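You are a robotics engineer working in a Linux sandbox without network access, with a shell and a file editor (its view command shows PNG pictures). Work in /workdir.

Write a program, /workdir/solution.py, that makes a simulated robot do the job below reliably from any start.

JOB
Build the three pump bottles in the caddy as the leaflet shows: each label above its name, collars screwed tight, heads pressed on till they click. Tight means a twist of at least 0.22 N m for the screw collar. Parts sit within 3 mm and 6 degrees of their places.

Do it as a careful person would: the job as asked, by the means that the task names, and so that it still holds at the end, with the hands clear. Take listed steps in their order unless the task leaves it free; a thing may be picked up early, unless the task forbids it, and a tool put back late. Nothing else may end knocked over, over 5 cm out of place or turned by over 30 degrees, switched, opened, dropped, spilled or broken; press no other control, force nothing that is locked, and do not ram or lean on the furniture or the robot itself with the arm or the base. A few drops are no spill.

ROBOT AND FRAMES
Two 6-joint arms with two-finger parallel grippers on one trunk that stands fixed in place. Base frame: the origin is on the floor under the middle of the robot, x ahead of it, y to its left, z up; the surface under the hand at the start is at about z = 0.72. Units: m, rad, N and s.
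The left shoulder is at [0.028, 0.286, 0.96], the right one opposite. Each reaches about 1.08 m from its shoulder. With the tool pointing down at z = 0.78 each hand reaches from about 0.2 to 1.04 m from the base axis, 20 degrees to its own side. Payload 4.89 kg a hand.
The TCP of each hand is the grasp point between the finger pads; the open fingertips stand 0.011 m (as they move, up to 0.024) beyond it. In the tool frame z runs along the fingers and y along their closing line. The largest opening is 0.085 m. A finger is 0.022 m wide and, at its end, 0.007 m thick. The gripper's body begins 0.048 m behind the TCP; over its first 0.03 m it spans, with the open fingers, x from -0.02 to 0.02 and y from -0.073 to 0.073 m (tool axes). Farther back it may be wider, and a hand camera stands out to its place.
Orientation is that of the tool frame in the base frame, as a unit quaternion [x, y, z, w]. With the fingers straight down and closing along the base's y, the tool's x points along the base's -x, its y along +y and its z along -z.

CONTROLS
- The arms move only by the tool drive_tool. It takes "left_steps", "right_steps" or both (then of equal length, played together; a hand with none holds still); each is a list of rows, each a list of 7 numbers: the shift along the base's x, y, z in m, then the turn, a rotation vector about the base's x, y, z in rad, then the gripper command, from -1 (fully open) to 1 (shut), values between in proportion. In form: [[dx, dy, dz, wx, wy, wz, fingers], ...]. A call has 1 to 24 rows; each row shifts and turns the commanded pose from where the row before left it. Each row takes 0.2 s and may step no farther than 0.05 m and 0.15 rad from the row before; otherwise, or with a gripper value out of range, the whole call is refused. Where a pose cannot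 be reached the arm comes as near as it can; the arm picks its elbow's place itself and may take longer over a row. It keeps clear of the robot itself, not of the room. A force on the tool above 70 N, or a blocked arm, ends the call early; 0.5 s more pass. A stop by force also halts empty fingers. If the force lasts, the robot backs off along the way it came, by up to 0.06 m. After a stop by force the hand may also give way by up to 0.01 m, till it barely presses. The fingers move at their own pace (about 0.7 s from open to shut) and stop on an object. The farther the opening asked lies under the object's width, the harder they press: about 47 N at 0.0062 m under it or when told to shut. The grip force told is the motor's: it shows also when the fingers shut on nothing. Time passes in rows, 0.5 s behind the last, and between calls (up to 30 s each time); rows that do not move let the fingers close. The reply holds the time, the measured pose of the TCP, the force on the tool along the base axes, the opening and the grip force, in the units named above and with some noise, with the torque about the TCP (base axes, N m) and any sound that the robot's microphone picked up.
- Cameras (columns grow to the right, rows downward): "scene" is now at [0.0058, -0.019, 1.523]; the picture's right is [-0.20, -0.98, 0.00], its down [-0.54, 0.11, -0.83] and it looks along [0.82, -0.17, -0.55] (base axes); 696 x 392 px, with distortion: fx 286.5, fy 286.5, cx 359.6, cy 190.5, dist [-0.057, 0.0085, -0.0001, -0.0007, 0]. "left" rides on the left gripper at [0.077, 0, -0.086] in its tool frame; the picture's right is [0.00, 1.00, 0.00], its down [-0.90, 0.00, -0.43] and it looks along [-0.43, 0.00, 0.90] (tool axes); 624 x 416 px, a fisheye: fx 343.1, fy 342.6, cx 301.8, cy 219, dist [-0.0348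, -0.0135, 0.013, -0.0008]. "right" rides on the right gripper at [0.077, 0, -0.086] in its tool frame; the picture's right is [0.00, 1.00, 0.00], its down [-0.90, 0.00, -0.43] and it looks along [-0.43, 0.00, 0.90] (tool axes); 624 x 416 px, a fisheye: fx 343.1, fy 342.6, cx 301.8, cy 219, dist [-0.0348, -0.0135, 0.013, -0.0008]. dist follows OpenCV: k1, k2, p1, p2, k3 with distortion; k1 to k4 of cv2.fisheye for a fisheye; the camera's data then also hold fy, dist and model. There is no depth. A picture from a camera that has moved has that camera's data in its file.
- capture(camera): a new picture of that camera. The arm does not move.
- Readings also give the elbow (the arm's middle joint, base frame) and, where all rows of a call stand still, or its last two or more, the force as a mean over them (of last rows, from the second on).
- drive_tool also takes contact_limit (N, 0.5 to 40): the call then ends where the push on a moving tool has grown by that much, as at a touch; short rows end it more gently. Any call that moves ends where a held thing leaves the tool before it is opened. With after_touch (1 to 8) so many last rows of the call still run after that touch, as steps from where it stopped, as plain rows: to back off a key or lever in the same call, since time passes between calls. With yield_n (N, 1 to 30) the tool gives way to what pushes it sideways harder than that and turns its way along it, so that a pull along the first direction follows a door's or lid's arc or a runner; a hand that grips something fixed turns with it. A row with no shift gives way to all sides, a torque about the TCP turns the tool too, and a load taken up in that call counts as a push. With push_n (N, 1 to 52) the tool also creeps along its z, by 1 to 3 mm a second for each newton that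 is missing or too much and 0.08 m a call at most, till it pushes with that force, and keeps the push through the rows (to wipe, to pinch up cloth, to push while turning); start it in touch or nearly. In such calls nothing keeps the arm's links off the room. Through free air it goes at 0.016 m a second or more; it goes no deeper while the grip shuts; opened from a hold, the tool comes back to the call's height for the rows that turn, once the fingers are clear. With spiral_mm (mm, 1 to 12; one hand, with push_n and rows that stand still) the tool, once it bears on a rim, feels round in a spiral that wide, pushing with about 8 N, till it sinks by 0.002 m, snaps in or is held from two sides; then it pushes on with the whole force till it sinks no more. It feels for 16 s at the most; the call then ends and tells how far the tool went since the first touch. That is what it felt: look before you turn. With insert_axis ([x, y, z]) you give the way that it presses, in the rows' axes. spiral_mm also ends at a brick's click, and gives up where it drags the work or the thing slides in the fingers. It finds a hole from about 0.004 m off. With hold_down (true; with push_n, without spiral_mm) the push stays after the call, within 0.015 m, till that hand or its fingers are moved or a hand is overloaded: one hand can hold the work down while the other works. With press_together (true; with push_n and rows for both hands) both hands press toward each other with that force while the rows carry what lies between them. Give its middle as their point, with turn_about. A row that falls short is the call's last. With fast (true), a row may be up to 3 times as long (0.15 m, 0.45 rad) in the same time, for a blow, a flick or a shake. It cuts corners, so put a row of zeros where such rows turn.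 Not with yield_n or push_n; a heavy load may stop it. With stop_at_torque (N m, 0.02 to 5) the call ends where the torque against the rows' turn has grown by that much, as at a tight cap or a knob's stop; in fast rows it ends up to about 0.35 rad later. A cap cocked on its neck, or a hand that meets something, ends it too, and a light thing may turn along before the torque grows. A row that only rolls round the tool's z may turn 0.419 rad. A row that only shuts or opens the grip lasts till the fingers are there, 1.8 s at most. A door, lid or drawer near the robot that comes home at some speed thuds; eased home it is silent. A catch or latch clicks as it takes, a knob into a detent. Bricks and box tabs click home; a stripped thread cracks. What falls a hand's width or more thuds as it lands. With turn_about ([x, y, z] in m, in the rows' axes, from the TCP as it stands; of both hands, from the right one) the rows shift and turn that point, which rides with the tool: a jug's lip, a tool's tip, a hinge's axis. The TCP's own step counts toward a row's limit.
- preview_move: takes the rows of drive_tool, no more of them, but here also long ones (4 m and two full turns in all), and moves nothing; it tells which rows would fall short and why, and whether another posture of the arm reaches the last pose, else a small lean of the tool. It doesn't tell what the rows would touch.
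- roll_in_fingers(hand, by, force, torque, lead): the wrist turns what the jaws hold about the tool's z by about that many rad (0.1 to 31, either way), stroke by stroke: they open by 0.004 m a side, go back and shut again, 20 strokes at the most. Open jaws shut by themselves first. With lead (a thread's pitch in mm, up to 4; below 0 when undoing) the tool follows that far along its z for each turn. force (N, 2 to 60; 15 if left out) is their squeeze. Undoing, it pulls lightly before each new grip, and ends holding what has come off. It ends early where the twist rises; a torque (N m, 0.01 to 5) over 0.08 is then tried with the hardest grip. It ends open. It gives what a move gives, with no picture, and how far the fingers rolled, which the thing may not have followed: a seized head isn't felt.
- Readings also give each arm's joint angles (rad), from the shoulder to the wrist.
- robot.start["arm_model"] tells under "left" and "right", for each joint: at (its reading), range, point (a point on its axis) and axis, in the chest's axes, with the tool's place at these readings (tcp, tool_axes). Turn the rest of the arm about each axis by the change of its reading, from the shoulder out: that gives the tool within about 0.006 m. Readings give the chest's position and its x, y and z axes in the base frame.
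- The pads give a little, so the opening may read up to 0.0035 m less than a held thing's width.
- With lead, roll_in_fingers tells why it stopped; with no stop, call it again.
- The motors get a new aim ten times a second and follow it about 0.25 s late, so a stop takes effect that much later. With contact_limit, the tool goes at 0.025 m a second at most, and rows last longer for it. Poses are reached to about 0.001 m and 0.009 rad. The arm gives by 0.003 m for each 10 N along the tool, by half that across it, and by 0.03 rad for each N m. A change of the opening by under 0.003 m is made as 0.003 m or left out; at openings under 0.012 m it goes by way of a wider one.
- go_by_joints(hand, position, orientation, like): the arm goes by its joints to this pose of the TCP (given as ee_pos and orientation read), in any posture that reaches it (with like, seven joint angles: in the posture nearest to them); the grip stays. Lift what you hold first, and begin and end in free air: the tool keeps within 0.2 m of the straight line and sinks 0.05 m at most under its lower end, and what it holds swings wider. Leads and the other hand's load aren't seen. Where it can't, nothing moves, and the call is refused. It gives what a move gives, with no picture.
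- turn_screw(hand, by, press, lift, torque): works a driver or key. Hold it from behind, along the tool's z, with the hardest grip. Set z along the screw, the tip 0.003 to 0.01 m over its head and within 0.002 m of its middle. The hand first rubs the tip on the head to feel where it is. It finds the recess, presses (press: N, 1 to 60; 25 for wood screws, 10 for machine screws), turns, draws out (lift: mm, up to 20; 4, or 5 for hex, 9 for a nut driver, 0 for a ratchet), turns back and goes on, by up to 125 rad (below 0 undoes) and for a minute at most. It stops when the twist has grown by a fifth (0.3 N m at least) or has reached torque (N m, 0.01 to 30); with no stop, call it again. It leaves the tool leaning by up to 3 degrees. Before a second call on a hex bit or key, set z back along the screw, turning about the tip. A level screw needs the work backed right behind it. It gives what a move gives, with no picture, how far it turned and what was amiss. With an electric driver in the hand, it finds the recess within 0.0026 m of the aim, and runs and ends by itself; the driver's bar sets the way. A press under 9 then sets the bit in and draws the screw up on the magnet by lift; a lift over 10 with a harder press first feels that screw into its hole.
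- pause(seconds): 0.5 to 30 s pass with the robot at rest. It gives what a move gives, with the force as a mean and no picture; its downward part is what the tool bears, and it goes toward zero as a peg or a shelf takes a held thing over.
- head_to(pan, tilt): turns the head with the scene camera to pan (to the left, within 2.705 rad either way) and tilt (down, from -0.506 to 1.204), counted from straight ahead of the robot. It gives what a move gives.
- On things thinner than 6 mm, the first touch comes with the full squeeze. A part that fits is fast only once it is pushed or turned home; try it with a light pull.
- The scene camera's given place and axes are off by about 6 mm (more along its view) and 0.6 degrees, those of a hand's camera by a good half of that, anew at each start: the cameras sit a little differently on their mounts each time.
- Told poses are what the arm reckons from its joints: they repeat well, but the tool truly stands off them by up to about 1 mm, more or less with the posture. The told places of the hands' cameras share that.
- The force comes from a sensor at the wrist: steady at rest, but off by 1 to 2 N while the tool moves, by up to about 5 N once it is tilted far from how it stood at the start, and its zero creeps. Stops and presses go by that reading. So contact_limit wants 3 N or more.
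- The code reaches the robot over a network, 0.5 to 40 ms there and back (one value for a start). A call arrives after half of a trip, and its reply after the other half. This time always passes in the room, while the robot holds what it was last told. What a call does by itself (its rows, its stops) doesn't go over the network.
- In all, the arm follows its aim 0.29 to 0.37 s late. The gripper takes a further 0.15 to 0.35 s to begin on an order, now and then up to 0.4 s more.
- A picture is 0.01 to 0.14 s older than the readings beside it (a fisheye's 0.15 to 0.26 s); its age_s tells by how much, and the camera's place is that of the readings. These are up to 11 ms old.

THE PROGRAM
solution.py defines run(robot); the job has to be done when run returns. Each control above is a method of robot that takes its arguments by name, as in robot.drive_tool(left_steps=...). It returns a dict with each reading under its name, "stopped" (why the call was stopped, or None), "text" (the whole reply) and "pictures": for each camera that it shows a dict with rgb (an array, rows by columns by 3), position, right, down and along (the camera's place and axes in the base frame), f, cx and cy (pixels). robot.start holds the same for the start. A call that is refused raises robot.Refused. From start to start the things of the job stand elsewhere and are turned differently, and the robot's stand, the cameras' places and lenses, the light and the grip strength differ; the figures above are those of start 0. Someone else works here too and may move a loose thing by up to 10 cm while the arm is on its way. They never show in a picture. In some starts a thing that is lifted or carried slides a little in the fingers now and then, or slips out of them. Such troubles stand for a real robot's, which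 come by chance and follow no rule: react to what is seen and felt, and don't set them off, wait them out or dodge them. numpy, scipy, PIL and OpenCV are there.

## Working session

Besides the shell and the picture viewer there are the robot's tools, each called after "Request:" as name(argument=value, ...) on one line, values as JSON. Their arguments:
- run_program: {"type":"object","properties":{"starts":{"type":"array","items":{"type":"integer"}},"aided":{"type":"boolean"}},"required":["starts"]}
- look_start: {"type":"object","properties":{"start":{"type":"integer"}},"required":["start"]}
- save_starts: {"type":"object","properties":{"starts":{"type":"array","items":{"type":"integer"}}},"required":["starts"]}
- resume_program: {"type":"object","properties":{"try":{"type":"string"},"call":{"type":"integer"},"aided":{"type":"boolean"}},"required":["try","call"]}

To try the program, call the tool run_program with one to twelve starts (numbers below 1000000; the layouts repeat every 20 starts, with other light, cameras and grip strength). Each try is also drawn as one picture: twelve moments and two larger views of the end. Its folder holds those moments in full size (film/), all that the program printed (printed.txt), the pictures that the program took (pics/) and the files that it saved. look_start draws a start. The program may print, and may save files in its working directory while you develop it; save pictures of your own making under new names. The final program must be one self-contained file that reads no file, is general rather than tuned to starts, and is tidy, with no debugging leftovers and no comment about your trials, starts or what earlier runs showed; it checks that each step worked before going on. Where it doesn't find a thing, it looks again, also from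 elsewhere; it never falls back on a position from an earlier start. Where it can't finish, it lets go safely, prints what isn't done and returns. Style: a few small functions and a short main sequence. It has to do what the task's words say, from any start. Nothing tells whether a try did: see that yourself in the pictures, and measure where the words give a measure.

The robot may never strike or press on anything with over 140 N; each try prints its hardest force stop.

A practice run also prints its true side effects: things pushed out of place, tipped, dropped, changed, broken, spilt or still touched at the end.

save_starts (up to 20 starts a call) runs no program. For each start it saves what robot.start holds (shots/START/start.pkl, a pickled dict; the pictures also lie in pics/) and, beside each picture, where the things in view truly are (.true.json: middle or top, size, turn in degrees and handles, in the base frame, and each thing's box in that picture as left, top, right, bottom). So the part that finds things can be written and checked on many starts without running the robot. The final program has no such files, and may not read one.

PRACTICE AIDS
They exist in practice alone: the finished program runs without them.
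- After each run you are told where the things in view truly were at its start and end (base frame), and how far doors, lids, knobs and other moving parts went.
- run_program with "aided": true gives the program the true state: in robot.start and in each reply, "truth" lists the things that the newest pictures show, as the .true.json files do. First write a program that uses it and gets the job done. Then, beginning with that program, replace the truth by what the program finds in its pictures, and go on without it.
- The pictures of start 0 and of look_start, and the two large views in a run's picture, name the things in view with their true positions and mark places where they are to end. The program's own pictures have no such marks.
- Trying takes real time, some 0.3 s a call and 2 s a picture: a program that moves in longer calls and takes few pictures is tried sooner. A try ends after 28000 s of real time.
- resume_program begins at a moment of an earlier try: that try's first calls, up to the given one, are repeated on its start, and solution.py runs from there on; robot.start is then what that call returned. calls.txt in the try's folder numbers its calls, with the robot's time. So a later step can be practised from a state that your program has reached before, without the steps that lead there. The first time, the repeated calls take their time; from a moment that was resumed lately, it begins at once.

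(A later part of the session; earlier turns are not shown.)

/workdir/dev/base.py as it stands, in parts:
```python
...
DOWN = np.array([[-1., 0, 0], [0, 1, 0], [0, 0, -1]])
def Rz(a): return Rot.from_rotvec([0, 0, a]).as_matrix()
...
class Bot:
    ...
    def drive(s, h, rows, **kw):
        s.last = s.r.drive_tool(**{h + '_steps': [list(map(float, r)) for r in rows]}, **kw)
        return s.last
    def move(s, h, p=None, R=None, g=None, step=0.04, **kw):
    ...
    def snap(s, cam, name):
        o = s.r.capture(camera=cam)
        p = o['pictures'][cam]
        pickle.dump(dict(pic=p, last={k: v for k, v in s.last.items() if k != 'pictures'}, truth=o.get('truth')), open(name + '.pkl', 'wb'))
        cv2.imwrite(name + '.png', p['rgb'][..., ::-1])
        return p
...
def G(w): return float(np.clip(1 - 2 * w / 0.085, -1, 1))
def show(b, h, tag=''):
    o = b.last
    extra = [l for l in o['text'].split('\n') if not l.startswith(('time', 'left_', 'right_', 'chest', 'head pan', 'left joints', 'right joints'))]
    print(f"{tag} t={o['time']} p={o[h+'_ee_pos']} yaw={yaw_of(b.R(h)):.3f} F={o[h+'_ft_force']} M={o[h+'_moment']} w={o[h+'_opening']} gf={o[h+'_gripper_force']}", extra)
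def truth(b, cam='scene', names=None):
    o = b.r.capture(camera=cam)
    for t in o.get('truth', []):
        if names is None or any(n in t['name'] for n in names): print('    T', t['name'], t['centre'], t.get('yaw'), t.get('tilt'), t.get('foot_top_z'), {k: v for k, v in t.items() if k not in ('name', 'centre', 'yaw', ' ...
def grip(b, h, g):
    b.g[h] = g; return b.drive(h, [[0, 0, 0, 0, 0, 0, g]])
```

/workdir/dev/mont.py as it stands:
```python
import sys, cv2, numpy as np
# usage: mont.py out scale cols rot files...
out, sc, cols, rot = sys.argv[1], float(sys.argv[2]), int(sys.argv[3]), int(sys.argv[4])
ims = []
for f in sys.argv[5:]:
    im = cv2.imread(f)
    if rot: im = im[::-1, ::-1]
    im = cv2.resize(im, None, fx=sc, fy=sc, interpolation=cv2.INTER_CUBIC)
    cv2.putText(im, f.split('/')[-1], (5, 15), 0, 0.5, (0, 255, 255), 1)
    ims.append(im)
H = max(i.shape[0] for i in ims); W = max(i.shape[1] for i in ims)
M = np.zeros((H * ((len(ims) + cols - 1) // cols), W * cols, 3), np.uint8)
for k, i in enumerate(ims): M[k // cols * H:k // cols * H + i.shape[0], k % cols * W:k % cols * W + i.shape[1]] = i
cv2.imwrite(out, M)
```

View /tmp/a.png

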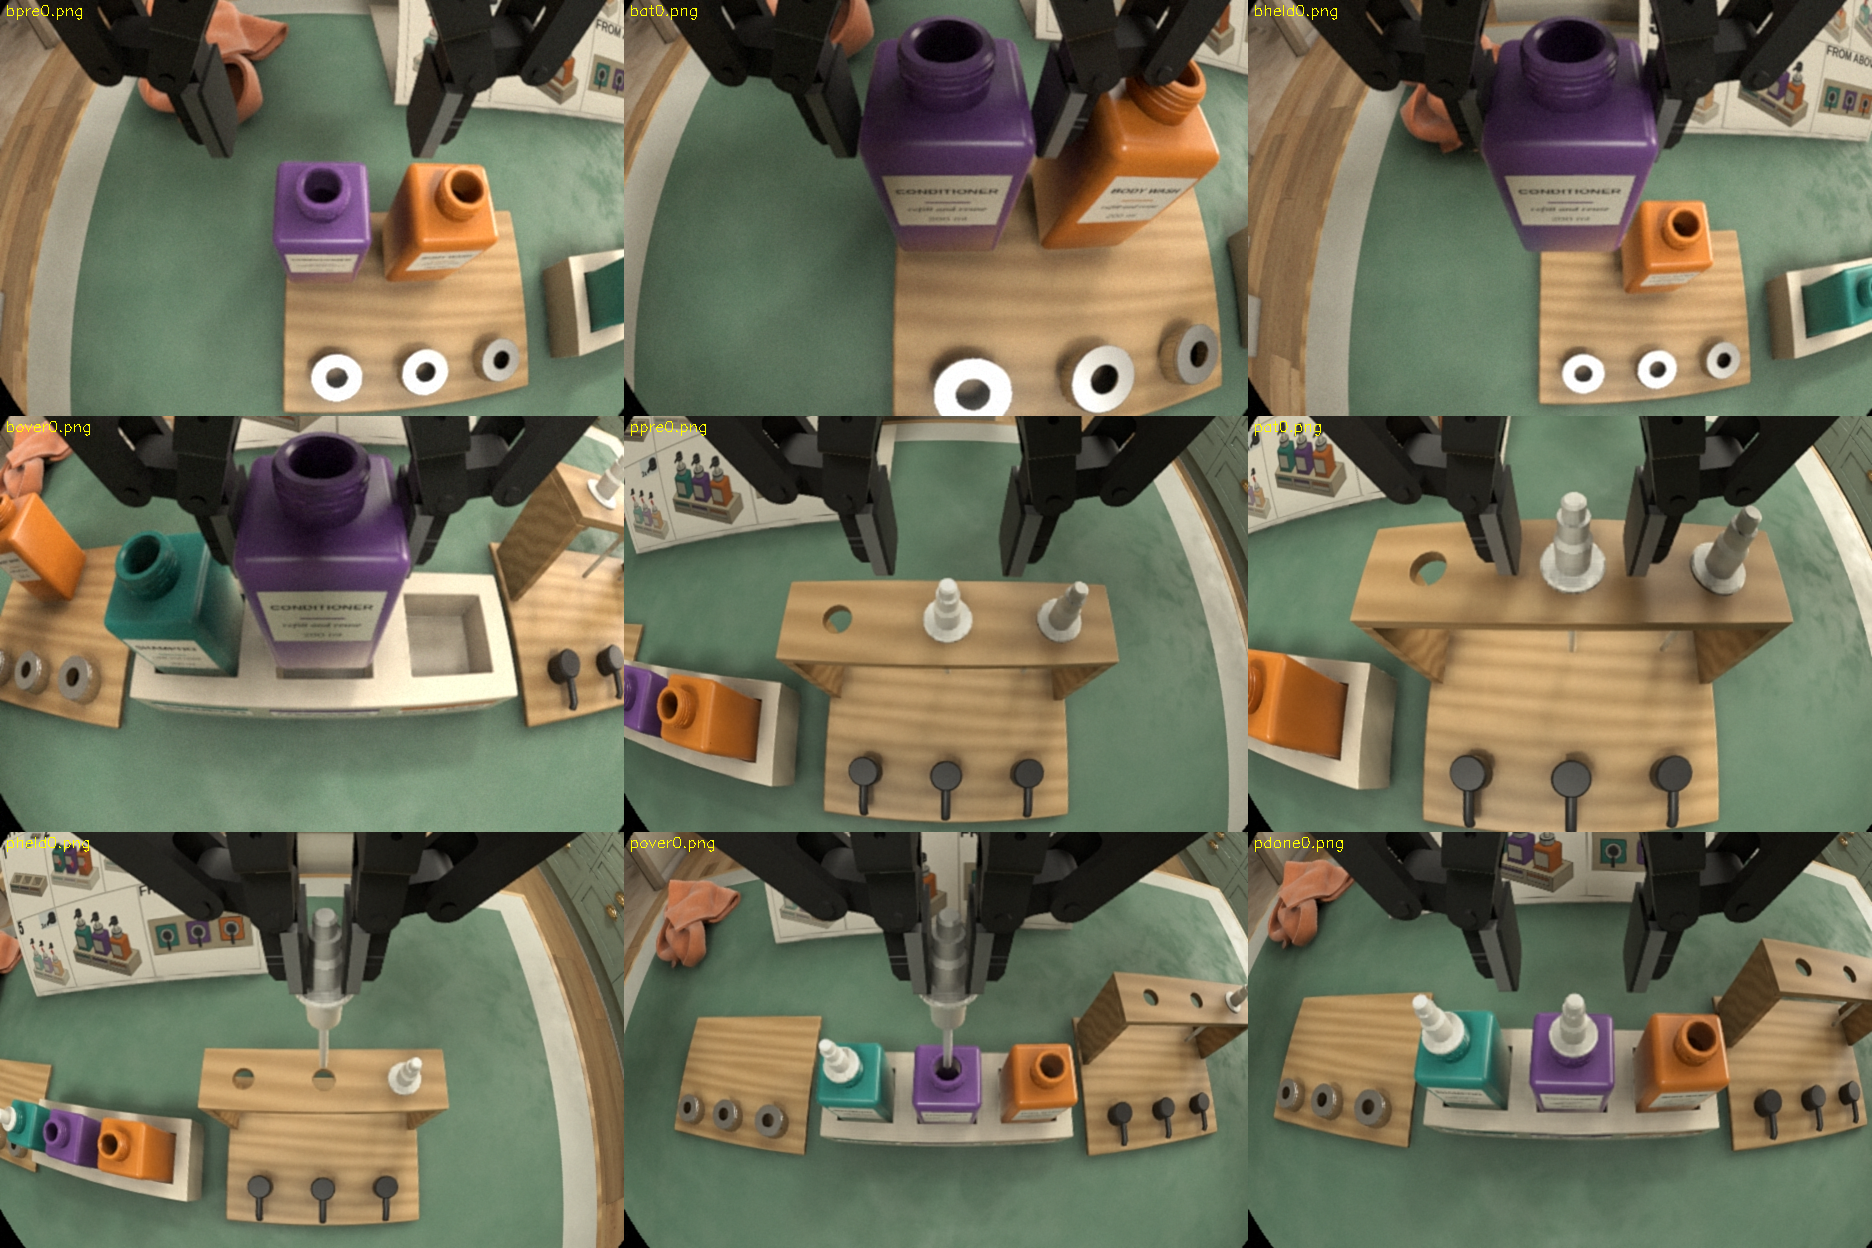

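```bash
cd /workdir
cat dev/base.py > solution.py; cat >> solution.py <<'EOF'

def run(robot):
    b = Bot(robot)
    b.g['right'] = G(0.04); b.g['left'] = G(0.062)
    cx, cy = 0.64, 0.02
    h = 'left'
    for by, k in ((0.204, 1),):
        b.move(h, [0.61, by, 0.85], DOWN, G(0.05)); b.snap(h, f'cpre{k}')
        b.move(h, [0.61, by, 0.754], DOWN, step=0.02); show(b, h, 'at collar'); b.snap(h, f'cat{k}')
        grip(b, h, 1); show(b, h, 'gripped')
        b.move(h, [0.61, by, 0.93], DOWN); show(b, h, 'lifted'); b.snap(h, f'cheld{k}')
        b.move(h, [cx, cy + k * 0.074, 0.93], DOWN)
        b.move(h, [cx, cy + k * 0.074, 0.915], DOWN); show(b, h, 'over'); b.snap(h, f'cover{k}')
        b.move(h, [cx, cy + k * 0.074, 0.85], DOWN, step=0.003, contact_limit=5); show(b, h, 'down'); b.snap(h, f'cdown{k}')
        truth(b, h, ['collar', 'caddy'])
        for i in range(3):
            b.last = robot.roll_in_fingers(hand=h, by=6.3, force=15, torque=0.3, lead=3); show(b, h, 'roll'); b.snap(h, f'croll{i}')
            truth(b, h, ['collar', 'caddy', 'refill'])
EOF
```

```text
(no output)
```

Request:
resume_program(try="006_start6", call=93, aided=true)

```text
start 6: the program ran to its end; ended at 215 s after 22 calls; force stops 0; side effects: none; picture: runs/007_start6/film.png
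truly, at the start (base frame, m): shower caddy middle [0.64, 0.02, 0.742], turned -90.0 degrees; refill bottle middle [0.705, 0.193, 0.785], turned -90.0 degrees; dip tube pump middle [0.705, -0.164, 0.805], turned -90.0 degrees; refill bottle middle [0.705, 0.339, 0.785], turned -90.0 degrees; dip tube pump middle [0.705, -0.226, 0.805], turned -90.0 degrees; refill bottle middle [0.705, 0.266, 0.785], turned -90.0 degrees; dip tube pump middle [0.705, -0.288, 0.805], turned -90.0 degrees; screw collar middle [0.61, 0.328, 0.738], turned -90.0 degrees; pump head middle [0.608, -0.164, 0.739], turned -90.0 degrees; screw collar middle [0.61, 0.266, 0.738], turned -90.0 degrees; pump head middle [0.608, -0.226, 0.739], turned -90.0 degrees; screw collar middle [0.61, 0.204, 0.738], turned -90.0 degrees; pump head middle [0.608, -0.288, 0.739], turned -90.0 degrees; bottle board middle [0.66, 0.266, 0.724], turned -90.0 degrees; pump board middle [0.66, -0.226, 0.778], turned -90.0 degrees
truly, at the end (base frame, m): shower caddy middle [0.64, 0.02, 0.742], turned -90.0 degrees; refill bottle middle [0.64, 0.094, 0.788], turned -89.0 degrees; dip tube pump middle [0.64, 0.094, 0.813], turned -90.0 degrees; refill bottle middle [0.64, 0.02, 0.788], turned -91.0 degrees; dip tube pump middle [0.64, 0.02, 0.813], turned -90.0 degrees; refill bottle middle [0.64, -0.054, 0.788], turned -90.0 degrees; dip tube pump middle [0.64, -0.055, 0.813], turned -90.0 degrees; screw collar middle [0.61, 0.328, 0.738], turned -90.0 degrees; pump head middle [0.608, -0.164, 0.739], turned -90.0 degrees; screw collar middle [0.61, 0.266, 0.738], turned -90.0 degrees; pump head middle [0.608, -0.226, 0.739], turned -90.0 degrees; screw collar middle [0.64, 0.094, 0.842], turned 81.0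 degrees; pump head middle [0.608, -0.288, 0.739], turned -90.0 degrees; bottle board middle [0.66, 0.266, 0.724], turned -90.0 degrees; pump board middle [0.66, -0.226, 0.778], turned -90.0 degrees; shower set leaflet middle [0.966, 0.059, 0.853], turned -87.0 degrees
manded pose now lies on the row's line, as far along as the tool got
down t=126.7 p=[0.6407, 0.0936, 0.8659] yaw=-0.004 F=[0.7, 0.2, -0.3] M=[-0.04, 0.12, -0.01] w=0.0347 gf=42.8 ["stopped in row 19 (left hand): the force on the tool changed by as much as was asked; the commanded pose now lies on the row's line, as far along as the tool got"]
    T shower caddy [0.64, 0.02, 0.742] -90.0 0 [0.72, 0.765] {}
    T screw collar [0.61, 0.328, 0.738] -90.0 0 [0.729, 0.747] {}
    T screw collar [0.61, 0.266, 0.738] -90.0 0 [0.729, 0.747] {}
    T screw collar [0.641, 0.094, 0.85] -90.0 0 [0.84, 0.859] {}
roll t=156.9 p=[0.6401, 0.0937, 0.8629] yaw=-0.014 F=[-0.1, 0.3, -1.1] M=[-0.07, 0.01, -0.02] w=0.0517 gf=0.0 ['fingers rolled: 6.301', 'strokes: 4']
    T shower caddy [0.64, 0.02, 0.742] -90.0 0 [0.72, 0.765] {}
    T refill bottle [0.64, 0.094, 0.788] -93.0 0 [0.732, 0.845] {}
    T refill bottle [0.64, 0.02, 0.788] -91.0 0 [0.732, 0.845] {}
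    T refill bottle [0.64, -0.054, 0.788] -90.0 0 [0.732, 0.845] {}
    T screw collar [0.61, 0.328, 0.738] -90.0 0 [0.729, 0.747] {}
    T screw collar [0.61, 0.266, 0.738] -90.0 0 [0.729, 0.747] {}
    T screw collar [0.64, 0.094, 0.846] -91.0 0 [0.837, 0.855] {}
roll t=187.9 p=[0.6398, 0.0934, 0.861] yaw=-0.032 F=[-0.3, -0.6, -0.8] M=[0.04, -0.03, 0.0] w=0.0517 gf=0.0 ['fingers rolled: 6.301', 'strokes: 4']
    T shower caddy [0.64, 0.02, 0.742] -90.0 0 [0.72, 0.765] {}
    T refill bottle [0.64, 0.094, 0.788] -92.0 0 [0.732, 0.845] {}
    T refill bottle [0.64, 0.02, 0.788] -91.0 0 [0.732, 0.845] {}
    T refill bottle [0.64, -0.054, 0.788] -90.0 0 [0.732, 0.845] {}
    T screw collar [0.61, 0.328, 0.738] -90.0 0 [0.729, 0.747] {}
    T screw collar [0.61, 0.266, 0.738] -90.0 0 [0.729, 0.747] {}
    T screw collar [0.64, 0.094, 0.843] -91.0 0 [0.834, 0.852] {}
roll t=215.2 p=[0.6403, 0.095, 0.8604] yaw=-0.409 F=[0.1, 0.3, 0.0] M=[-0.09, 0.03, 0.0] w=0.052 gf=0.1 ['fingers rolled: 3.107', 'strokes: 4', 'stopped: the twist at the wrist rose to the torque asked for']
    T shower caddy [0.64, 0.02, 0.742] -90.0 0 [0.72, 0.765] {}
    T refill bottle [0.64, 0.094, 0.788] -89.0 0 [0.732, 0.845] {}
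    T refill bottle [0.64, 0.02, 0.788] -91.0 0 [0.732, 0.845] {}
    T refill bottle [0.64, -0.054, 0.788] -90.0 0 [0.732, 0.845] {}
    T screw collar [0.61, 0.328, 0.738] -90.0 0 [0.729, 0.747] {}
    T screw collar [0.61, 0.266, 0.738] -90.0 0 [0.729, 0.747] {}
    T screw collar [0.64, 0.094, 0.842] 81.0 0 [0.833, 0.851] {}
```

```bash
cd /workdir/runs/007_start6; grep -v STOP printed.txt | cut -c1-170 | head -5; python3 ../../dev/mont.py /tmp/a.png 1 3 1 cpre1.png cat1.png cheld1.png cover1.png cdown1.png croll2.png
```

```text
at collar t=114.9 p=[0.6102, 0.2041, 0.7544] yaw=0.006 F=[-0.2, 0.4, -0.7] M=[-0.1, 0.0, -0.01] w=0.0497 gf=0.0 []
gripped t=116.8 p=[0.6101, 0.204, 0.7544] yaw=0.006 F=[0.1, 0.6, -0.4] M=[-0.11, 0.03, -0.01] w=0.0347 gf=42.9 []
lifted t=118.4 p=[0.61, 0.2043, 0.9301] yaw=-0.004 F=[0.2, -0.2, -0.9] M=[0.0, 0.05, -0.03] w=0.0347 gf=42.7 []
over t=122.3 p=[0.6404, 0.0936, 0.9151] yaw=-0.004 F=[0.0, 0.1, 0.4] M=[-0.05, 0.01, -0.01] w=0.0347 gf=43.3 []
down t=126.7 p=[0.6407, 0.0936, 0.8659] yaw=-0.004 F=[0.7, 0.2, -0.3] M=[-0.04, 0.12, -0.01] w=0.0347 gf=42.8 ["stopped in row 19 (left hand): the force on the tool chang
```

View /tmp/a.png

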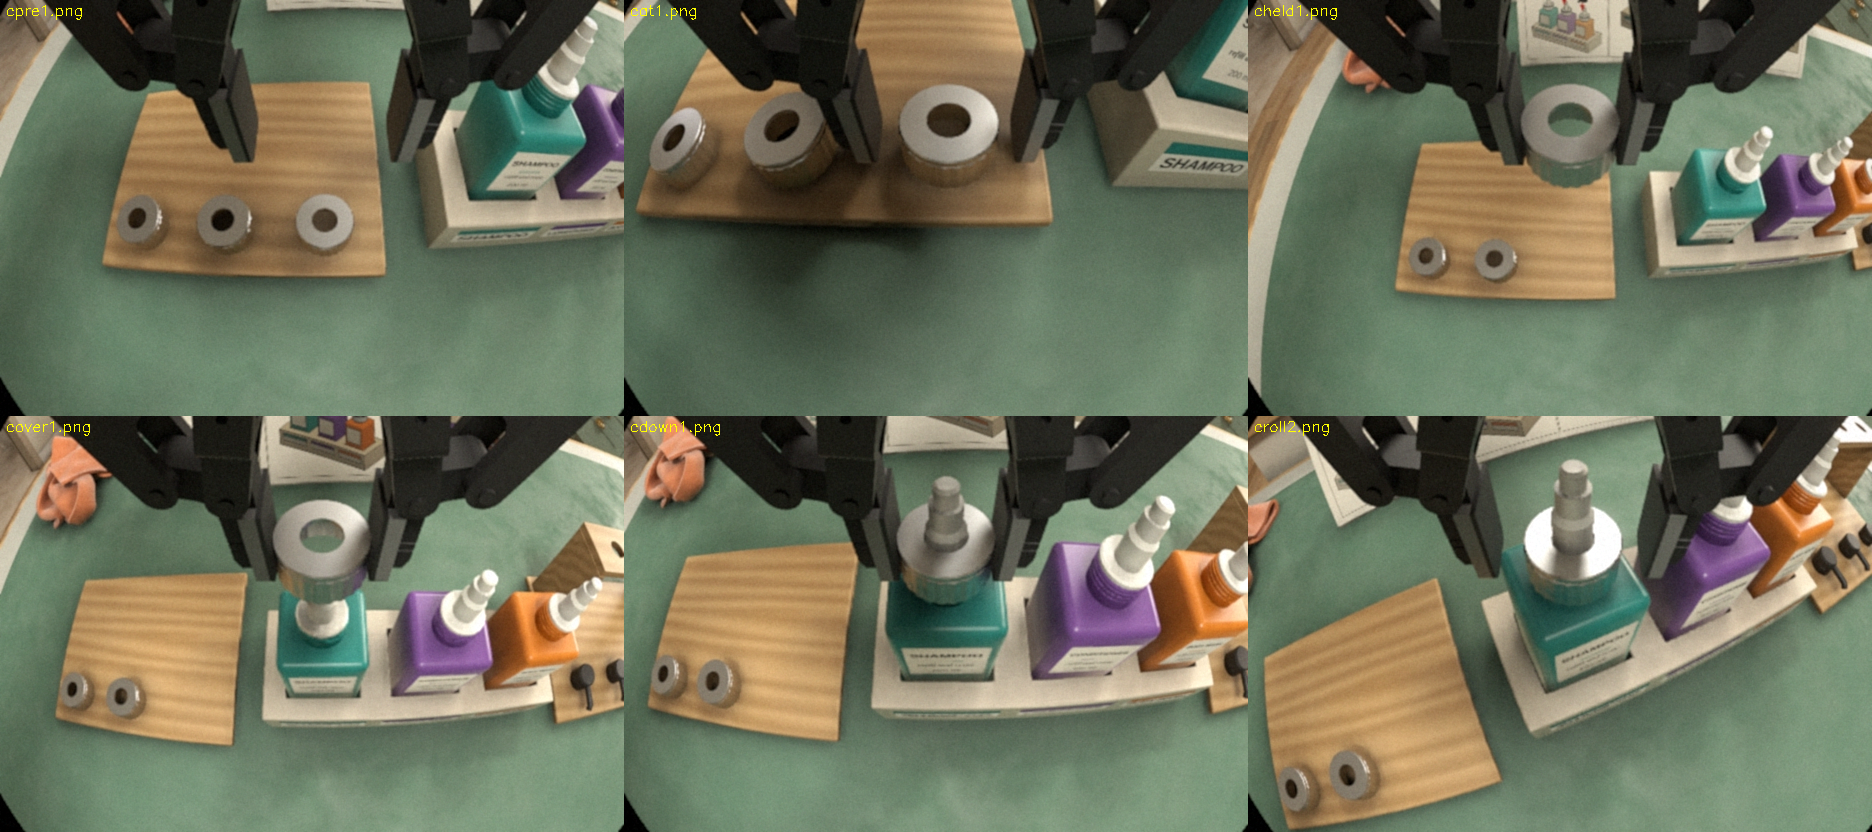

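```bash
cd /workdir; tail -3 runs/007_start6/calls.txt
cat dev/base.py > solution.py; cat >> solution.py <<'EOF'

def run(robot):
    b = Bot(robot)
    b.g['right'] = G(0.04); b.g['left'] = G(0.052)
    cx, cy = 0.64, 0.02
    h = 'left'
    b.move(h, [cx, cy + 0.074, 0.8595], Rz(0.4) @ DOWN); b.last = robot.pause(seconds=1); show(b, h, 'free')
    grip(b, h, 1); b.last = robot.pause(seconds=1); show(b, h, 'grip')
    for i in range(14):
        b.drive(h, [[0, 0, 0, 0, 0, -0.015, 1]] + [[0, 0, 0, 0, 0, 0, 1]] * 3); show(b, h, 'turn')
        if i % 3 == 2: truth(b, h, ['collar', 'caddy', 'refill'])
        if abs(b.last[h + '_moment'][2]) > 0.36: break
    truth(b, h, ['collar', 'caddy', 'refill'])
    grip(b, h, G(0.05))
    b.move(h, [cx, cy + 0.074, 0.95], DOWN)
    b.move(h, [0.55, 0.35, 1.0], DOWN)
    h = 'right'
    k = 1; py = -0.164
    b.move(h, [0.608, py, 0.85], DOWN, G(0.04)); b.snap(h, f'hpre{k}')
    b.move(h, [0.608, py, 0.755], DOWN, step=0.02); show(b, h, 'at head'); b.snap(h, f'hat{k}')
    grip(b, h, 1); show(b, h, 'gripped')
    b.move(h, [0.608, py, 0.94], DOWN); show(b, h, 'lifted'); b.snap(h, f'hheld{k}')
    b.move(h, [cx, cy + k * 0.074, 0.94], DOWN)
    b.move(h, [cx, cy + k * 0.074, 0.92], DOWN); show(b, h, 'over'); b.snap(h, f'hover{k}')
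    b.move(h, [cx, cy + k * 0.074, 0.89], DOWN, step=0.002, contact_limit=4); show(b, h, 'down'); b.snap(h, f'hdown{k}')
    truth(b, h, ['head', 'tube'])
    for i in range(22):
        b.drive(h, [[0, 0, -0.001, 0, 0, 0, 1]] + [[0, 0, 0, 0, 0, 0, 1]] * 2); show(b, h, 'press')
        if b.last[h + '_ft_force'][2] > 45: break
    truth(b, h, ['head', 'tube']); b.snap(h, f'hpressed{k}')
    grip(b, h, G(0.04))
    b.move(h, [cx, cy + k * 0.074, 0.95], DOWN); b.snap(h, f'hdone{k}')
    truth(b, h, ['head', 'tube'])
EOF
```

```text
113 215.2 s roll_in_fingers
114 215.2 s capture
115 215.3 s capture
```

Request:
resume_program(try="007_start6", call=115, aided=true)

```text
start 6: the program ran to its end; ended at 277 s after 57 calls; force stops 0; side effects: none; picture: runs/008_start6/film.png
truly, at the start (base frame, m): shower caddy middle [0.64, 0.02, 0.742], turned -90.0 degrees; refill bottle middle [0.705, 0.193, 0.785], turned -90.0 degrees; dip tube pump middle [0.705, -0.164, 0.805], turned -90.0 degrees; refill bottle middle [0.705, 0.339, 0.785], turned -90.0 degrees; dip tube pump middle [0.705, -0.226, 0.805], turned -90.0 degrees; refill bottle middle [0.705, 0.266, 0.785], turned -90.0 degrees; dip tube pump middle [0.705, -0.288, 0.805], turned -90.0 degrees; screw collar middle [0.61, 0.328, 0.738], turned -90.0 degrees; pump head middle [0.608, -0.164, 0.739], turned -90.0 degrees; screw collar middle [0.61, 0.266, 0.738], turned -90.0 degrees; pump head middle [0.608, -0.226, 0.739], turned -90.0 degrees; screw collar middle [0.61, 0.204, 0.738], turned -90.0 degrees; pump head middle [0.608, -0.288, 0.739], turned -90.0 degrees; bottle board middle [0.66, 0.266, 0.724], turned -90.0 degrees; pump board middle [0.66, -0.226, 0.778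], turned -90.0 degrees
truly, at the end (base frame, m): shower caddy middle [0.64, 0.02, 0.742], turned -90.0 degrees; refill bottle middle [0.64, 0.095, 0.788], turned -91.0 degrees; dip tube pump middle [0.64, 0.095, 0.813], turned -92.0 degrees; refill bottle middle [0.64, 0.02, 0.788], turned -91.0 degrees; dip tube pump middle [0.64, 0.02, 0.813], turned -90.0 degrees; refill bottle middle [0.64, -0.054, 0.788], turned -90.0 degrees; dip tube pump middle [0.64, -0.054, 0.813], turned -90.0 degrees; screw collar middle [0.61, 0.328, 0.738], turned -90.0 degrees; pump head middle [0.85, 0.028, 0.729], turned -16.0 degrees; screw collar middle [0.61, 0.266, 0.738], turned -90.0 degrees; pump head middle [0.608, -0.226, 0.739], turned -90.0 degrees; screw collar middle [0.64, 0.095, 0.842], turned 79.0 degrees; pump head middle [0.608, -0.288, 0.739], turned -90.0 degrees; bottle board middle [0.66, 0.266, 0.724], turned -90.0 degrees; shower set leaflet middle [0.966, 0.059, 0.853], turned -87.0 degrees; pump board middle [0.66, -0.226, 0.778], turned -90.0 degrees
 0.01, 0.0] w=0.0232 gf=42.8 []
press t=257.0 p=[0.6404, 0.0945, 0.9045] yaw=-0.002 F=[0.6, -0.4, 7.8] M=[-0.03, 0.09, 0.0] w=0.0229 gf=43.0 []
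press t=258.2 p=[0.6409, 0.0942, 0.9024] yaw=-0.002 F=[1.2, 0.2, 4.7] M=[-0.05, 0.12, 0.02] w=0.0229 gf=43.0 []
press t=259.5 p=[0.6406, 0.0942, 0.9023] yaw=-0.002 F=[1.5, -0.5, 5.8] M=[-0.02, 0.09, 0.01] w=0.0229 gf=42.0 []
press t=260.7 p=[0.6409, 0.0944, 0.8984] yaw=-0.002 F=[-0.3, 0.4, 0.7] M=[-0.06, -0.07, 0.01] w=0.0229 gf=42.9 []
press t=261.9 p=[0.6407, 0.0943, 0.8975] yaw=-0.002 F=[0.6, -0.2, 1.1] M=[0.03, 0.06, 0.02] w=0.0229 gf=43.1 []
press t=263.2 p=[0.6408, 0.0946, 0.8964] yaw=-0.002 F=[0.0, -0.5, 0.5] M=[0.07, -0.02, 0.01] w=0.0229 gf=42.7 []
press t=264.4 p=[0.6408, 0.0943, 0.8953] yaw=-0.002 F=[0.3, -0.3, 0.7] M=[0.05, 0.0, 0.01] w=0.0229 gf=43.2 []
press t=265.7 p=[0.6409, 0.0943, 0.8952] yaw=-0.002 F=[0.8, -0.2, 2.7] M=[0.04, 0.0, 0.01] w=0.0229 gf=42.7 []
press t=266.9 p=[0.6406, 0.0944, 0.8952] yaw=-0.002 F=[1.0, -0.4, 5.0] M=[0.05, -0.03, 0.01] w=0.0229 gf=42.8 []
press t=268.1 p=[0.6411, 0.0944, 0.8951] yaw=-0.002 F=[1.5, -0.3, 6.2] M=[0.03, -0.01, 0.0] w=0.0229 gf=42.6 []
press t=269.4 p=[0.6407, 0.0944, 0.8944] yaw=-0.002 F=[1.3, -0.2, 7.1] M=[0.02, -0.09, 0.01] w=0.0229 gf=42.4 []
press t=270.6 p=[0.6404, 0.094, 0.8898] yaw=-0.002 F=[0.9, 0.6, 0.2] M=[-0.08, 0.12, 0.0] w=0.0229 gf=42.7 []
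press t=271.9 p=[0.6404, 0.0941, 0.8888] yaw=-0.002 F=[0.9, -0.6, 0.2] M=[0.09, 0.12, 0.0] w=0.0229 gf=42.4 []
press t=273.1 p=[0.6406, 0.0943, 0.8878] yaw=-0.002 F=[0.6, 0.0, 0.1] M=[0.0, 0.07, 0.01] w=0.0229 gf=42.6 []
press t=274.4 p=[0.6407, 0.0944, 0.8866] yaw=-0.002 F=[0.7, 0.8, -0.5] M=[-0.1, 0.08, 0.01] w=0.0229 gf=42.8 []
    T dip tube pump [0.639, 0.095, 0.813] -92.0 1 [0.743, 0.883] {}
    T dip tube pump [0.64, 0.02, 0.813] -90.0 0 [0.743, 0.883] {}
    T dip tube pump [0.64, -0.054, 0.813] -90.0 0 [0.743, 0.883] {}
    T pump head [0.65, 0.094, 0.876] -90.0 46 [0.852, 0.9] {}
    T pump head [0.608, -0.226, 0.739] -90.0 0 [0.729, 0.748] {}
    T pump head [0.608, -0.288, 0.739] -90.0 0 [0.729, 0.748] {}
    T dip tube pump [0.64, 0.095, 0.813] -92.0 0 [0.743, 0.883] {}
    T dip tube pump [0.64, 0.02, 0.813] -90.0 0 [0.743, 0.883] {}
    T dip tube pump [0.64, -0.054, 0.813] -90.0 0 [0.743, 0.883] {}
    T pump head [0.85, 0.028, 0.729] -16.0 90 [0.711, 0.747] {}
    T pump head [0.608, -0.226, 0.739] -90.0 0 [0.729, 0.748] {}
    T pump head [0.608, -0.288, 0.739] -90.0 0 [0.729, 0.748] {}
```

```bash
cd /workdir/runs/008_start6; grep -v STOP printed.txt | grep -v -e '0.61, 0' -e '0.608, -' -e '0.64, 0.02, 0.788' -e '0.64, -0.054' -e '0.64, 0.02, 0.813'| cut -c1-130 | head -44; python3 ../../dev/mont.py /tmp/a.png 1 3 1 hpre1.png hat1.png hheld1.png hover1.png hdown1.png hpressed1.png
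```

```text
free t=218.7 p=[0.6399, 0.0936, 0.8593] yaw=0.403 F=[-0.1, 0.4, -1.0] M=[-0.1, 0.0, -0.01] w=0.052 gf=0.0 []
grip t=221.7 p=[0.6399, 0.0936, 0.8594] yaw=0.403 F=[-0.1, 0.6, -0.6] M=[-0.11, -0.01, -0.01] w=0.0347 gf=43.2 []
turn t=223.1 p=[0.6399, 0.0936, 0.8594] yaw=0.384 F=[0.0, 0.6, -0.7] M=[-0.1, 0.03, 0.0] w=0.0347 gf=42.5 []
turn t=224.5 p=[0.6399, 0.0936, 0.8594] yaw=0.376 F=[-0.6, 0.7, -1.1] M=[-0.12, -0.07, 0.0] w=0.0347 gf=43.2 []
turn t=226.0 p=[0.6399, 0.0936, 0.8594] yaw=0.358 F=[0.2, 0.5, -0.9] M=[-0.11, 0.05, 0.01] w=0.0347 gf=43.1 []
    T shower caddy [0.64, 0.02, 0.742] -90.0 0 [0.72, 0.765] {}
    T refill bottle [0.64, 0.094, 0.788] -92.0 0 [0.732, 0.845] {}
    T screw collar [0.64, 0.094, 0.842] 78.0 0 [0.833, 0.851] {}
turn t=227.5 p=[0.6399, 0.0937, 0.8594] yaw=0.340 F=[-0.5, 0.9, -0.6] M=[-0.16, -0.03, 0.0] w=0.0347 gf=43.4 []
turn t=228.9 p=[0.6399, 0.0936, 0.8594] yaw=0.336 F=[0.2, -0.2, -0.7] M=[-0.03, 0.06, 0.23] w=0.0347 gf=43.1 []
turn t=230.3 p=[0.6399, 0.0937, 0.8594] yaw=0.327 F=[0.2, 0.2, -0.7] M=[-0.1, 0.07, 0.45] w=0.0347 gf=42.7 []
    T shower caddy [0.64, 0.02, 0.742] -90.0 0 [0.72, 0.765] {}
    T refill bottle [0.64, 0.094, 0.789] -93.0 0 [0.732, 0.845] {}
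    T screw collar [0.64, 0.094, 0.842] 77.0 0 [0.833, 0.851] {}
    T shower caddy [0.64, 0.02, 0.742] -90.0 0 [0.72, 0.765] {}
    T refill bottle [0.64, 0.094, 0.789] -93.0 0 [0.732, 0.845] {}
    T screw collar [0.64, 0.094, 0.842] 77.0 0 [0.833, 0.851] {}
over t=244.7 p=[0.6409, 0.0942, 0.9197] yaw=-0.002 F=[-0.3, -0.4, 0.3] M=[0.05, -0.04, 0.01] w=0.0232 gf=42.6 []
down t=247.0 p=[0.6403, 0.0944, 0.9089] yaw=-0.002 F=[0.3, -0.2, 0.9] M=[0.01, 0.05, 0.02] w=0.0232 gf=43.4 ["stopped in row 8 (ri
    T dip tube pump [0.64, 0.094, 0.813] -94.0 0 [0.743, 0.883] {}
    T dip tube pump [0.64, -0.055, 0.813] -90.0 0 [0.743, 0.883] {}
    T pump head [0.64, 0.094, 0.893] -90.0 0 [0.883, 0.902] {}
press t=248.3 p=[0.6403, 0.0944, 0.9089] yaw=-0.002 F=[0.3, -0.3, 2.9] M=[0.03, 0.04, 0.01] w=0.0232 gf=43.1 []
press t=249.6 p=[0.6404, 0.0944, 0.9089] yaw=-0.002 F=[0.0, -0.1, 4.8] M=[-0.01, 0.03, 0.01] w=0.0232 gf=43.1 []
press t=250.8 p=[0.6405, 0.0945, 0.9089] yaw=-0.002 F=[-0.2, -0.5, 6.6] M=[0.0, 0.04, 0.01] w=0.0232 gf=43.4 []
press t=252.0 p=[0.6406, 0.0946, 0.9089] yaw=-0.002 F=[-0.4, -0.6, 8.4] M=[-0.02, 0.05, 0.01] w=0.0232 gf=42.8 []
press t=253.3 p=[0.6408, 0.0947, 0.9084] yaw=-0.002 F=[-0.1, -0.8, 9.9] M=[0.0, 0.1, 0.01] w=0.0232 gf=42.9 []
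press t=254.5 p=[0.641, 0.0945, 0.9071] yaw=-0.002 F=[-0.5, -0.8, 8.8] M=[-0.01, -0.02, 0.01] w=0.0232 gf=42.9 []
press t=255.8 p=[0.6408, 0.0942, 0.9062] yaw=-0.002 F=[-0.3, 0.1, 8.5] M=[-0.06, 0.01, 0.0] w=0.0232 gf=42.8 []
press t=257.0 p=[0.6404, 0.0945, 0.9045] yaw=-0.002 F=[0.6, -0.4, 7.8] M=[-0.03, 0.09, 0.0] w=0.0229 gf=43.0 []
press t=258.2 p=[0.6409, 0.0942, 0.9024] yaw=-0.002 F=[1.2, 0.2, 4.7] M=[-0.05, 0.12, 0.02] w=0.0229 gf=43.0 []
press t=259.5 p=[0.6406, 0.0942, 0.9023] yaw=-0.002 F=[1.5, -0.5, 5.8] M=[-0.02, 0.09, 0.01] w=0.0229 gf=42.0 []
press t=260.7 p=[0.6409, 0.0944, 0.8984] yaw=-0.002 F=[-0.3, 0.4, 0.7] M=[-0.06, -0.07, 0.01] w=0.0229 gf=42.9 []
press t=261.9 p=[0.6407, 0.0943, 0.8975] yaw=-0.002 F=[0.6, -0.2, 1.1] M=[0.03, 0.06, 0.02] w=0.0229 gf=43.1 []
press t=263.2 p=[0.6408, 0.0946, 0.8964] yaw=-0.002 F=[0.0, -0.5, 0.5] M=[0.07, -0.02, 0.01] w=0.0229 gf=42.7 []
press t=264.4 p=[0.6408, 0.0943, 0.8953] yaw=-0.002 F=[0.3, -0.3, 0.7] M=[0.05, 0.0, 0.01] w=0.0229 gf=43.2 []
press t=265.7 p=[0.6409, 0.0943, 0.8952] yaw=-0.002 F=[0.8, -0.2, 2.7] M=[0.04, 0.0, 0.01] w=0.0229 gf=42.7 []
press t=266.9 p=[0.6406, 0.0944, 0.8952] yaw=-0.002 F=[1.0, -0.4, 5.0] M=[0.05, -0.03, 0.01] w=0.0229 gf=42.8 []
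press t=268.1 p=[0.6411, 0.0944, 0.8951] yaw=-0.002 F=[1.5, -0.3, 6.2] M=[0.03, -0.01, 0.0] w=0.0229 gf=42.6 []
press t=269.4 p=[0.6407, 0.0944, 0.8944] yaw=-0.002 F=[1.3, -0.2, 7.1] M=[0.02, -0.09, 0.01] w=0.0229 gf=42.4 []
press t=270.6 p=[0.6404, 0.094, 0.8898] yaw=-0.002 F=[0.9, 0.6, 0.2] M=[-0.08, 0.12, 0.0] w=0.0229 gf=42.7 []
press t=271.9 p=[0.6404, 0.0941, 0.8888] yaw=-0.002 F=[0.9, -0.6, 0.2] M=[0.09, 0.12, 0.0] w=0.0229 gf=42.4 []
press t=273.1 p=[0.6406, 0.0943, 0.8878] yaw=-0.002 F=[0.6, 0.0, 0.1] M=[0.0, 0.07, 0.01] w=0.0229 gf=42.6 []
press t=274.4 p=[0.6407, 0.0944, 0.8866] yaw=-0.002 F=[0.7, 0.8, -0.5] M=[-0.1, 0.08, 0.01] w=0.0229 gf=42.8 []
```

View /tmp/a.png

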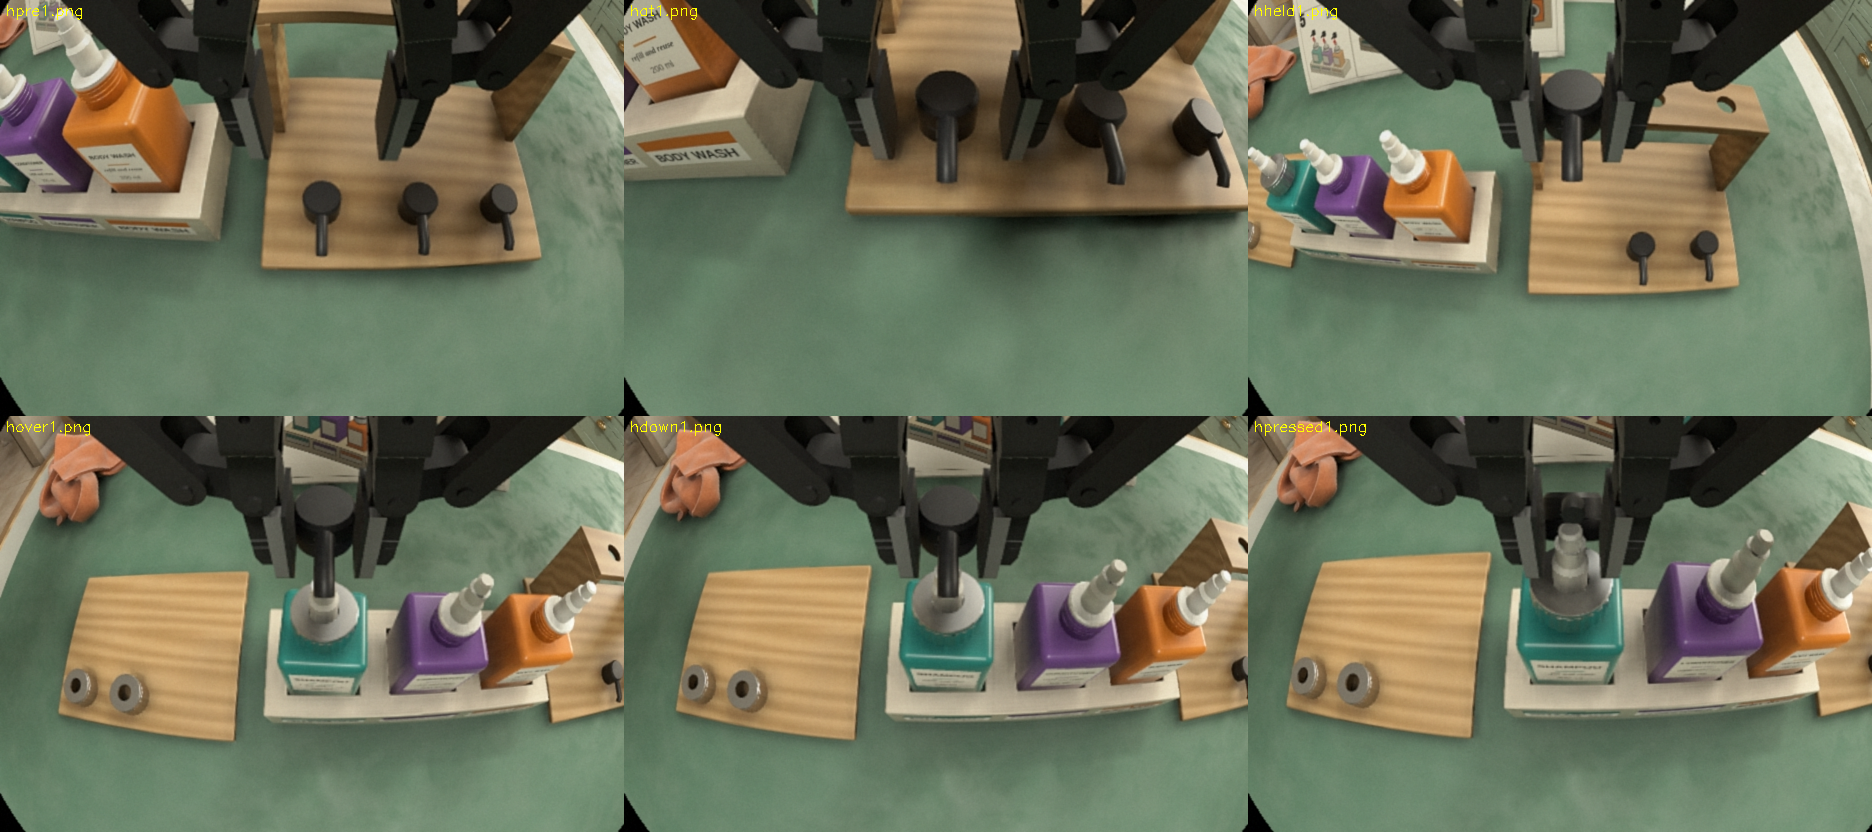

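```bash
cd /workdir; sed -n 128,140p runs/008_start6/calls.txt
cat dev/base.py > solution.py; cat >> solution.py <<'EOF'

def run(robot):
    b = Bot(robot)
    b.g['right'] = G(0.04); b.g['left'] = G(0.05)
    cx, cy = 0.64, 0.02
    b.move('left', [cx, cy + 0.074, 0.95], DOWN)
    b.move('left', [0.55, 0.35, 1.0], DOWN)
    h = 'right'
    k = 1; py = -0.164
    b.move(h, [0.62, py, 0.85], DOWN, G(0.04)); b.snap(h, f'hpre{k}')
    b.move(h, [0.62, py, 0.755], DOWN, step=0.02); show(b, h, 'at head'); b.snap(h, f'hat{k}')
    grip(b, h, 1); show(b, h, 'gripped')
    b.move(h, [0.62, py, 0.94], DOWN); show(b, h, 'lifted'); b.snap(h, f'hheld{k}')
    b.move(h, [cx, cy + k * 0.074, 0.94], DOWN)
    b.move(h, [cx, cy + k * 0.074, 0.92], DOWN); show(b, h, 'over'); b.snap(h, f'hover{k}')
    b.move(h, [cx, cy + k * 0.074, 0.89], DOWN, step=0.002, contact_limit=4); show(b, h, 'down'); b.snap(h, f'hdown{k}')
    truth(b, h, ['head'])
    for i in range(22):
        b.drive(h, [[0, 0, -0.0015, 0, 0, 0, 1]] + [[0, 0, 0, 0, 0, 0, 1]] * 2); show(b, h, 'press')
        if b.last[h + '_ft_force'][2] > 45: break
    truth(b, h, ['head', 'tube']); b.snap(h, f'hpressed{k}')
    grip(b, h, G(0.04))
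    b.move(h, [cx, cy + k * 0.074, 0.95], DOWN); b.snap(h, f'hdone{k}')
    truth(b, h, ['head'])
EOF
```

```text
128 230.4 s capture
129 231.7 s drive_tool
130 232.9 s drive_tool
131 234.9 s drive_tool
132 237.0 s drive_tool
133 237.0 s capture
134 238.7 s drive_tool
135 238.7 s capture
136 240.2 s drive_tool
137 241.8 s drive_tool
138 241.8 s capture
139 243.9 s drive_tool
140 244.7 s drive_tool
```

Request:
resume_program(try="008_start6", call=130, aided=true)

```text
start 6: the program crashed; ended at 279 s after 41 calls; force stops 0; side effects: none; picture: runs/009_start6/film.png
truly, at the start (base frame, m): shower caddy middle [0.64, 0.02, 0.742], turned -90.0 degrees; refill bottle middle [0.705, 0.193, 0.785], turned -90.0 degrees; dip tube pump middle [0.705, -0.164, 0.805], turned -90.0 degrees; refill bottle middle [0.705, 0.339, 0.785], turned -90.0 degrees; dip tube pump middle [0.705, -0.226, 0.805], turned -90.0 degrees; refill bottle middle [0.705, 0.266, 0.785], turned -90.0 degrees; dip tube pump middle [0.705, -0.288, 0.805], turned -90.0 degrees; screw collar middle [0.61, 0.328, 0.738], turned -90.0 degrees; pump head middle [0.608, -0.164, 0.739], turned -90.0 degrees; screw collar middle [0.61, 0.266, 0.738], turned -90.0 degrees; pump head middle [0.608, -0.226, 0.739], turned -90.0 degrees; screw collar middle [0.61, 0.204, 0.738], turned -90.0 degrees; pump head middle [0.608, -0.288, 0.739], turned -90.0 degrees; bottle board middle [0.66, 0.266, 0.724], turned -90.0 degrees; pump board middle [0.66, -0.226, 0.778], turned -90.0 degrees
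truly, at the end (base frame, m): shower caddy middle [0.64, 0.02, 0.742], turned -90.0 degrees; refill bottle middle [0.641, 0.095, 0.788], turned -91.0 degrees; dip tube pump middle [0.641, 0.095, 0.813], turned -93.0 degrees; refill bottle middle [0.64, 0.02, 0.788], turned -91.0 degrees; dip tube pump middle [0.64, 0.02, 0.813], turned -90.0 degrees; refill bottle middle [0.64, -0.054, 0.788], turned -90.0 degrees; dip tube pump middle [0.64, -0.054, 0.813], turned -90.0 degrees; screw collar middle [0.61, 0.328, 0.738], turned -90.0 degrees; pump head middle [0.629, 0.095, 0.888], turned -90.0 degrees; screw collar middle [0.61, 0.266, 0.738], turned -90.0 degrees; pump head middle [0.608, -0.226, 0.739], turned -90.0 degrees; screw collar middle [0.641, 0.095, 0.842], turned 79.0 degrees; pump head middle [0.608, -0.288, 0.739], turned -90.0 degrees; bottle board middle [0.66, 0.266, 0.724], turned -90.0 degrees; shower set leaflet middle [0.966, 0.059, 0.853], turned -87.0 degrees; pump board middle [0.66, -0.226, 0.778], turned -90.0 degrees
.0239 gf=42.4 []
press t=270.3 p=[0.6414, 0.0947, 0.8974] yaw=-0.002 F=[-1.5, -1.1, 30.1] M=[0.0, 0.08, 0.02] w=0.0236 gf=43.1 []
press t=271.6 p=[0.6414, 0.0948, 0.8957] yaw=-0.002 F=[-2.2, -0.8, 29.7] M=[-0.08, 0.01, 0.02] w=0.0236 gf=42.4 []
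press t=272.8 p=[0.6413, 0.0949, 0.8947] yaw=-0.002 F=[-0.3, -0.3, 29.7] M=[-0.11, 0.01, 0.01] w=0.0236 gf=42.6 []
press t=274.1 p=[0.6414, 0.0949, 0.893] yaw=-0.002 F=[-0.5, -1.5, 29.3] M=[0.01, 0.02, 0.01] w=0.0236 gf=43.1 []
press t=275.3 p=[0.6417, 0.095, 0.8923] yaw=-0.002 F=[0.8, -2.1, 29.7] M=[0.11, 0.14, 0.02] w=0.0236 gf=42.7 []
    T dip tube pump [0.641, 0.095, 0.813] -93.0 0 [0.743, 0.883] {}
    T dip tube pump [0.64, 0.02, 0.813] -90.0 0 [0.743, 0.883] {}
    T dip tube pump [0.64, -0.054, 0.813] -90.0 0 [0.743, 0.883] {}
    T pump head [0.629, 0.095, 0.888] -90.0 0 [0.878, 0.898] {}
    T pump head [0.608, -0.226, 0.739] -90.0 0 [0.729, 0.748] {}
    T pump head [0.608, -0.288, 0.739] -90.0 0 [0.729, 0.748] {}
Traceback (most recent call last):
  File "solution.py", line 78, in run
    b.move(h, [cx, cy + k * 0.074, 0.95], DOWN); b.snap(h, f'hdone{k}')
    ~~~~~~^^^^^^^^^^^^^^^^^^^^^^^^^^^^^^^^^^^^^
  File "solution.py", line 34, in move
    if p is not None and not kw and np.linalg.norm(s.pos(h) - p) > 0.008: raise RuntimeError('short: ' + o['text'])
                                                                          ^^^^^^^^^^^^^^^^^^^^^^^^^^^^^^^^^^^^^^^^^
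RuntimeError: short: time: 278.7
left_ee_pos: [0.5497, 0.3501, 0.9999]
left_orientation: [0.0, 1.0, 0.002, 0.0]
left_ft_force: [-0.3, 0.6, 0.0]
left_moment: [-0.12, -0.02, -0.02]
left_opening: 0.0497
left_gripper_force: 0.0
left_joint angles: [-0.131, 0.026, 0.0, 1.918, 1.944, 1.574, -0.131]
left_elbow: [0.072, 0.4149, 1.385]
right_ee_pos: [0.6382, 0.0928, 0.9335]
right_orientation: [0.001, 1.0, -0.005, -0.004]
right_ft_force: [0.4, 0.2, -0.1]
right_moment: [-0.03, 0.05, -0.02]
right_opening: 0.0403
right_gripper_force: 0.0
right_joint angles: [0.553, 0.735, 0.0, 1.091, 1.813, 1.576, 0.555]
right_elbow: [0.2989, -0.2642, 1.2751]
right joints allow a turn about the tool's z of: [2.443, -3.491]
chest position: [-0.0, -0.0001, 0.9599]
chest axes: [[1.0, 0.0, 0.0], [0.0, 1.0, 0.0], [0.0, 0.0, 1.0]]
head pan, tilt: [-0.026, 0.836]
```

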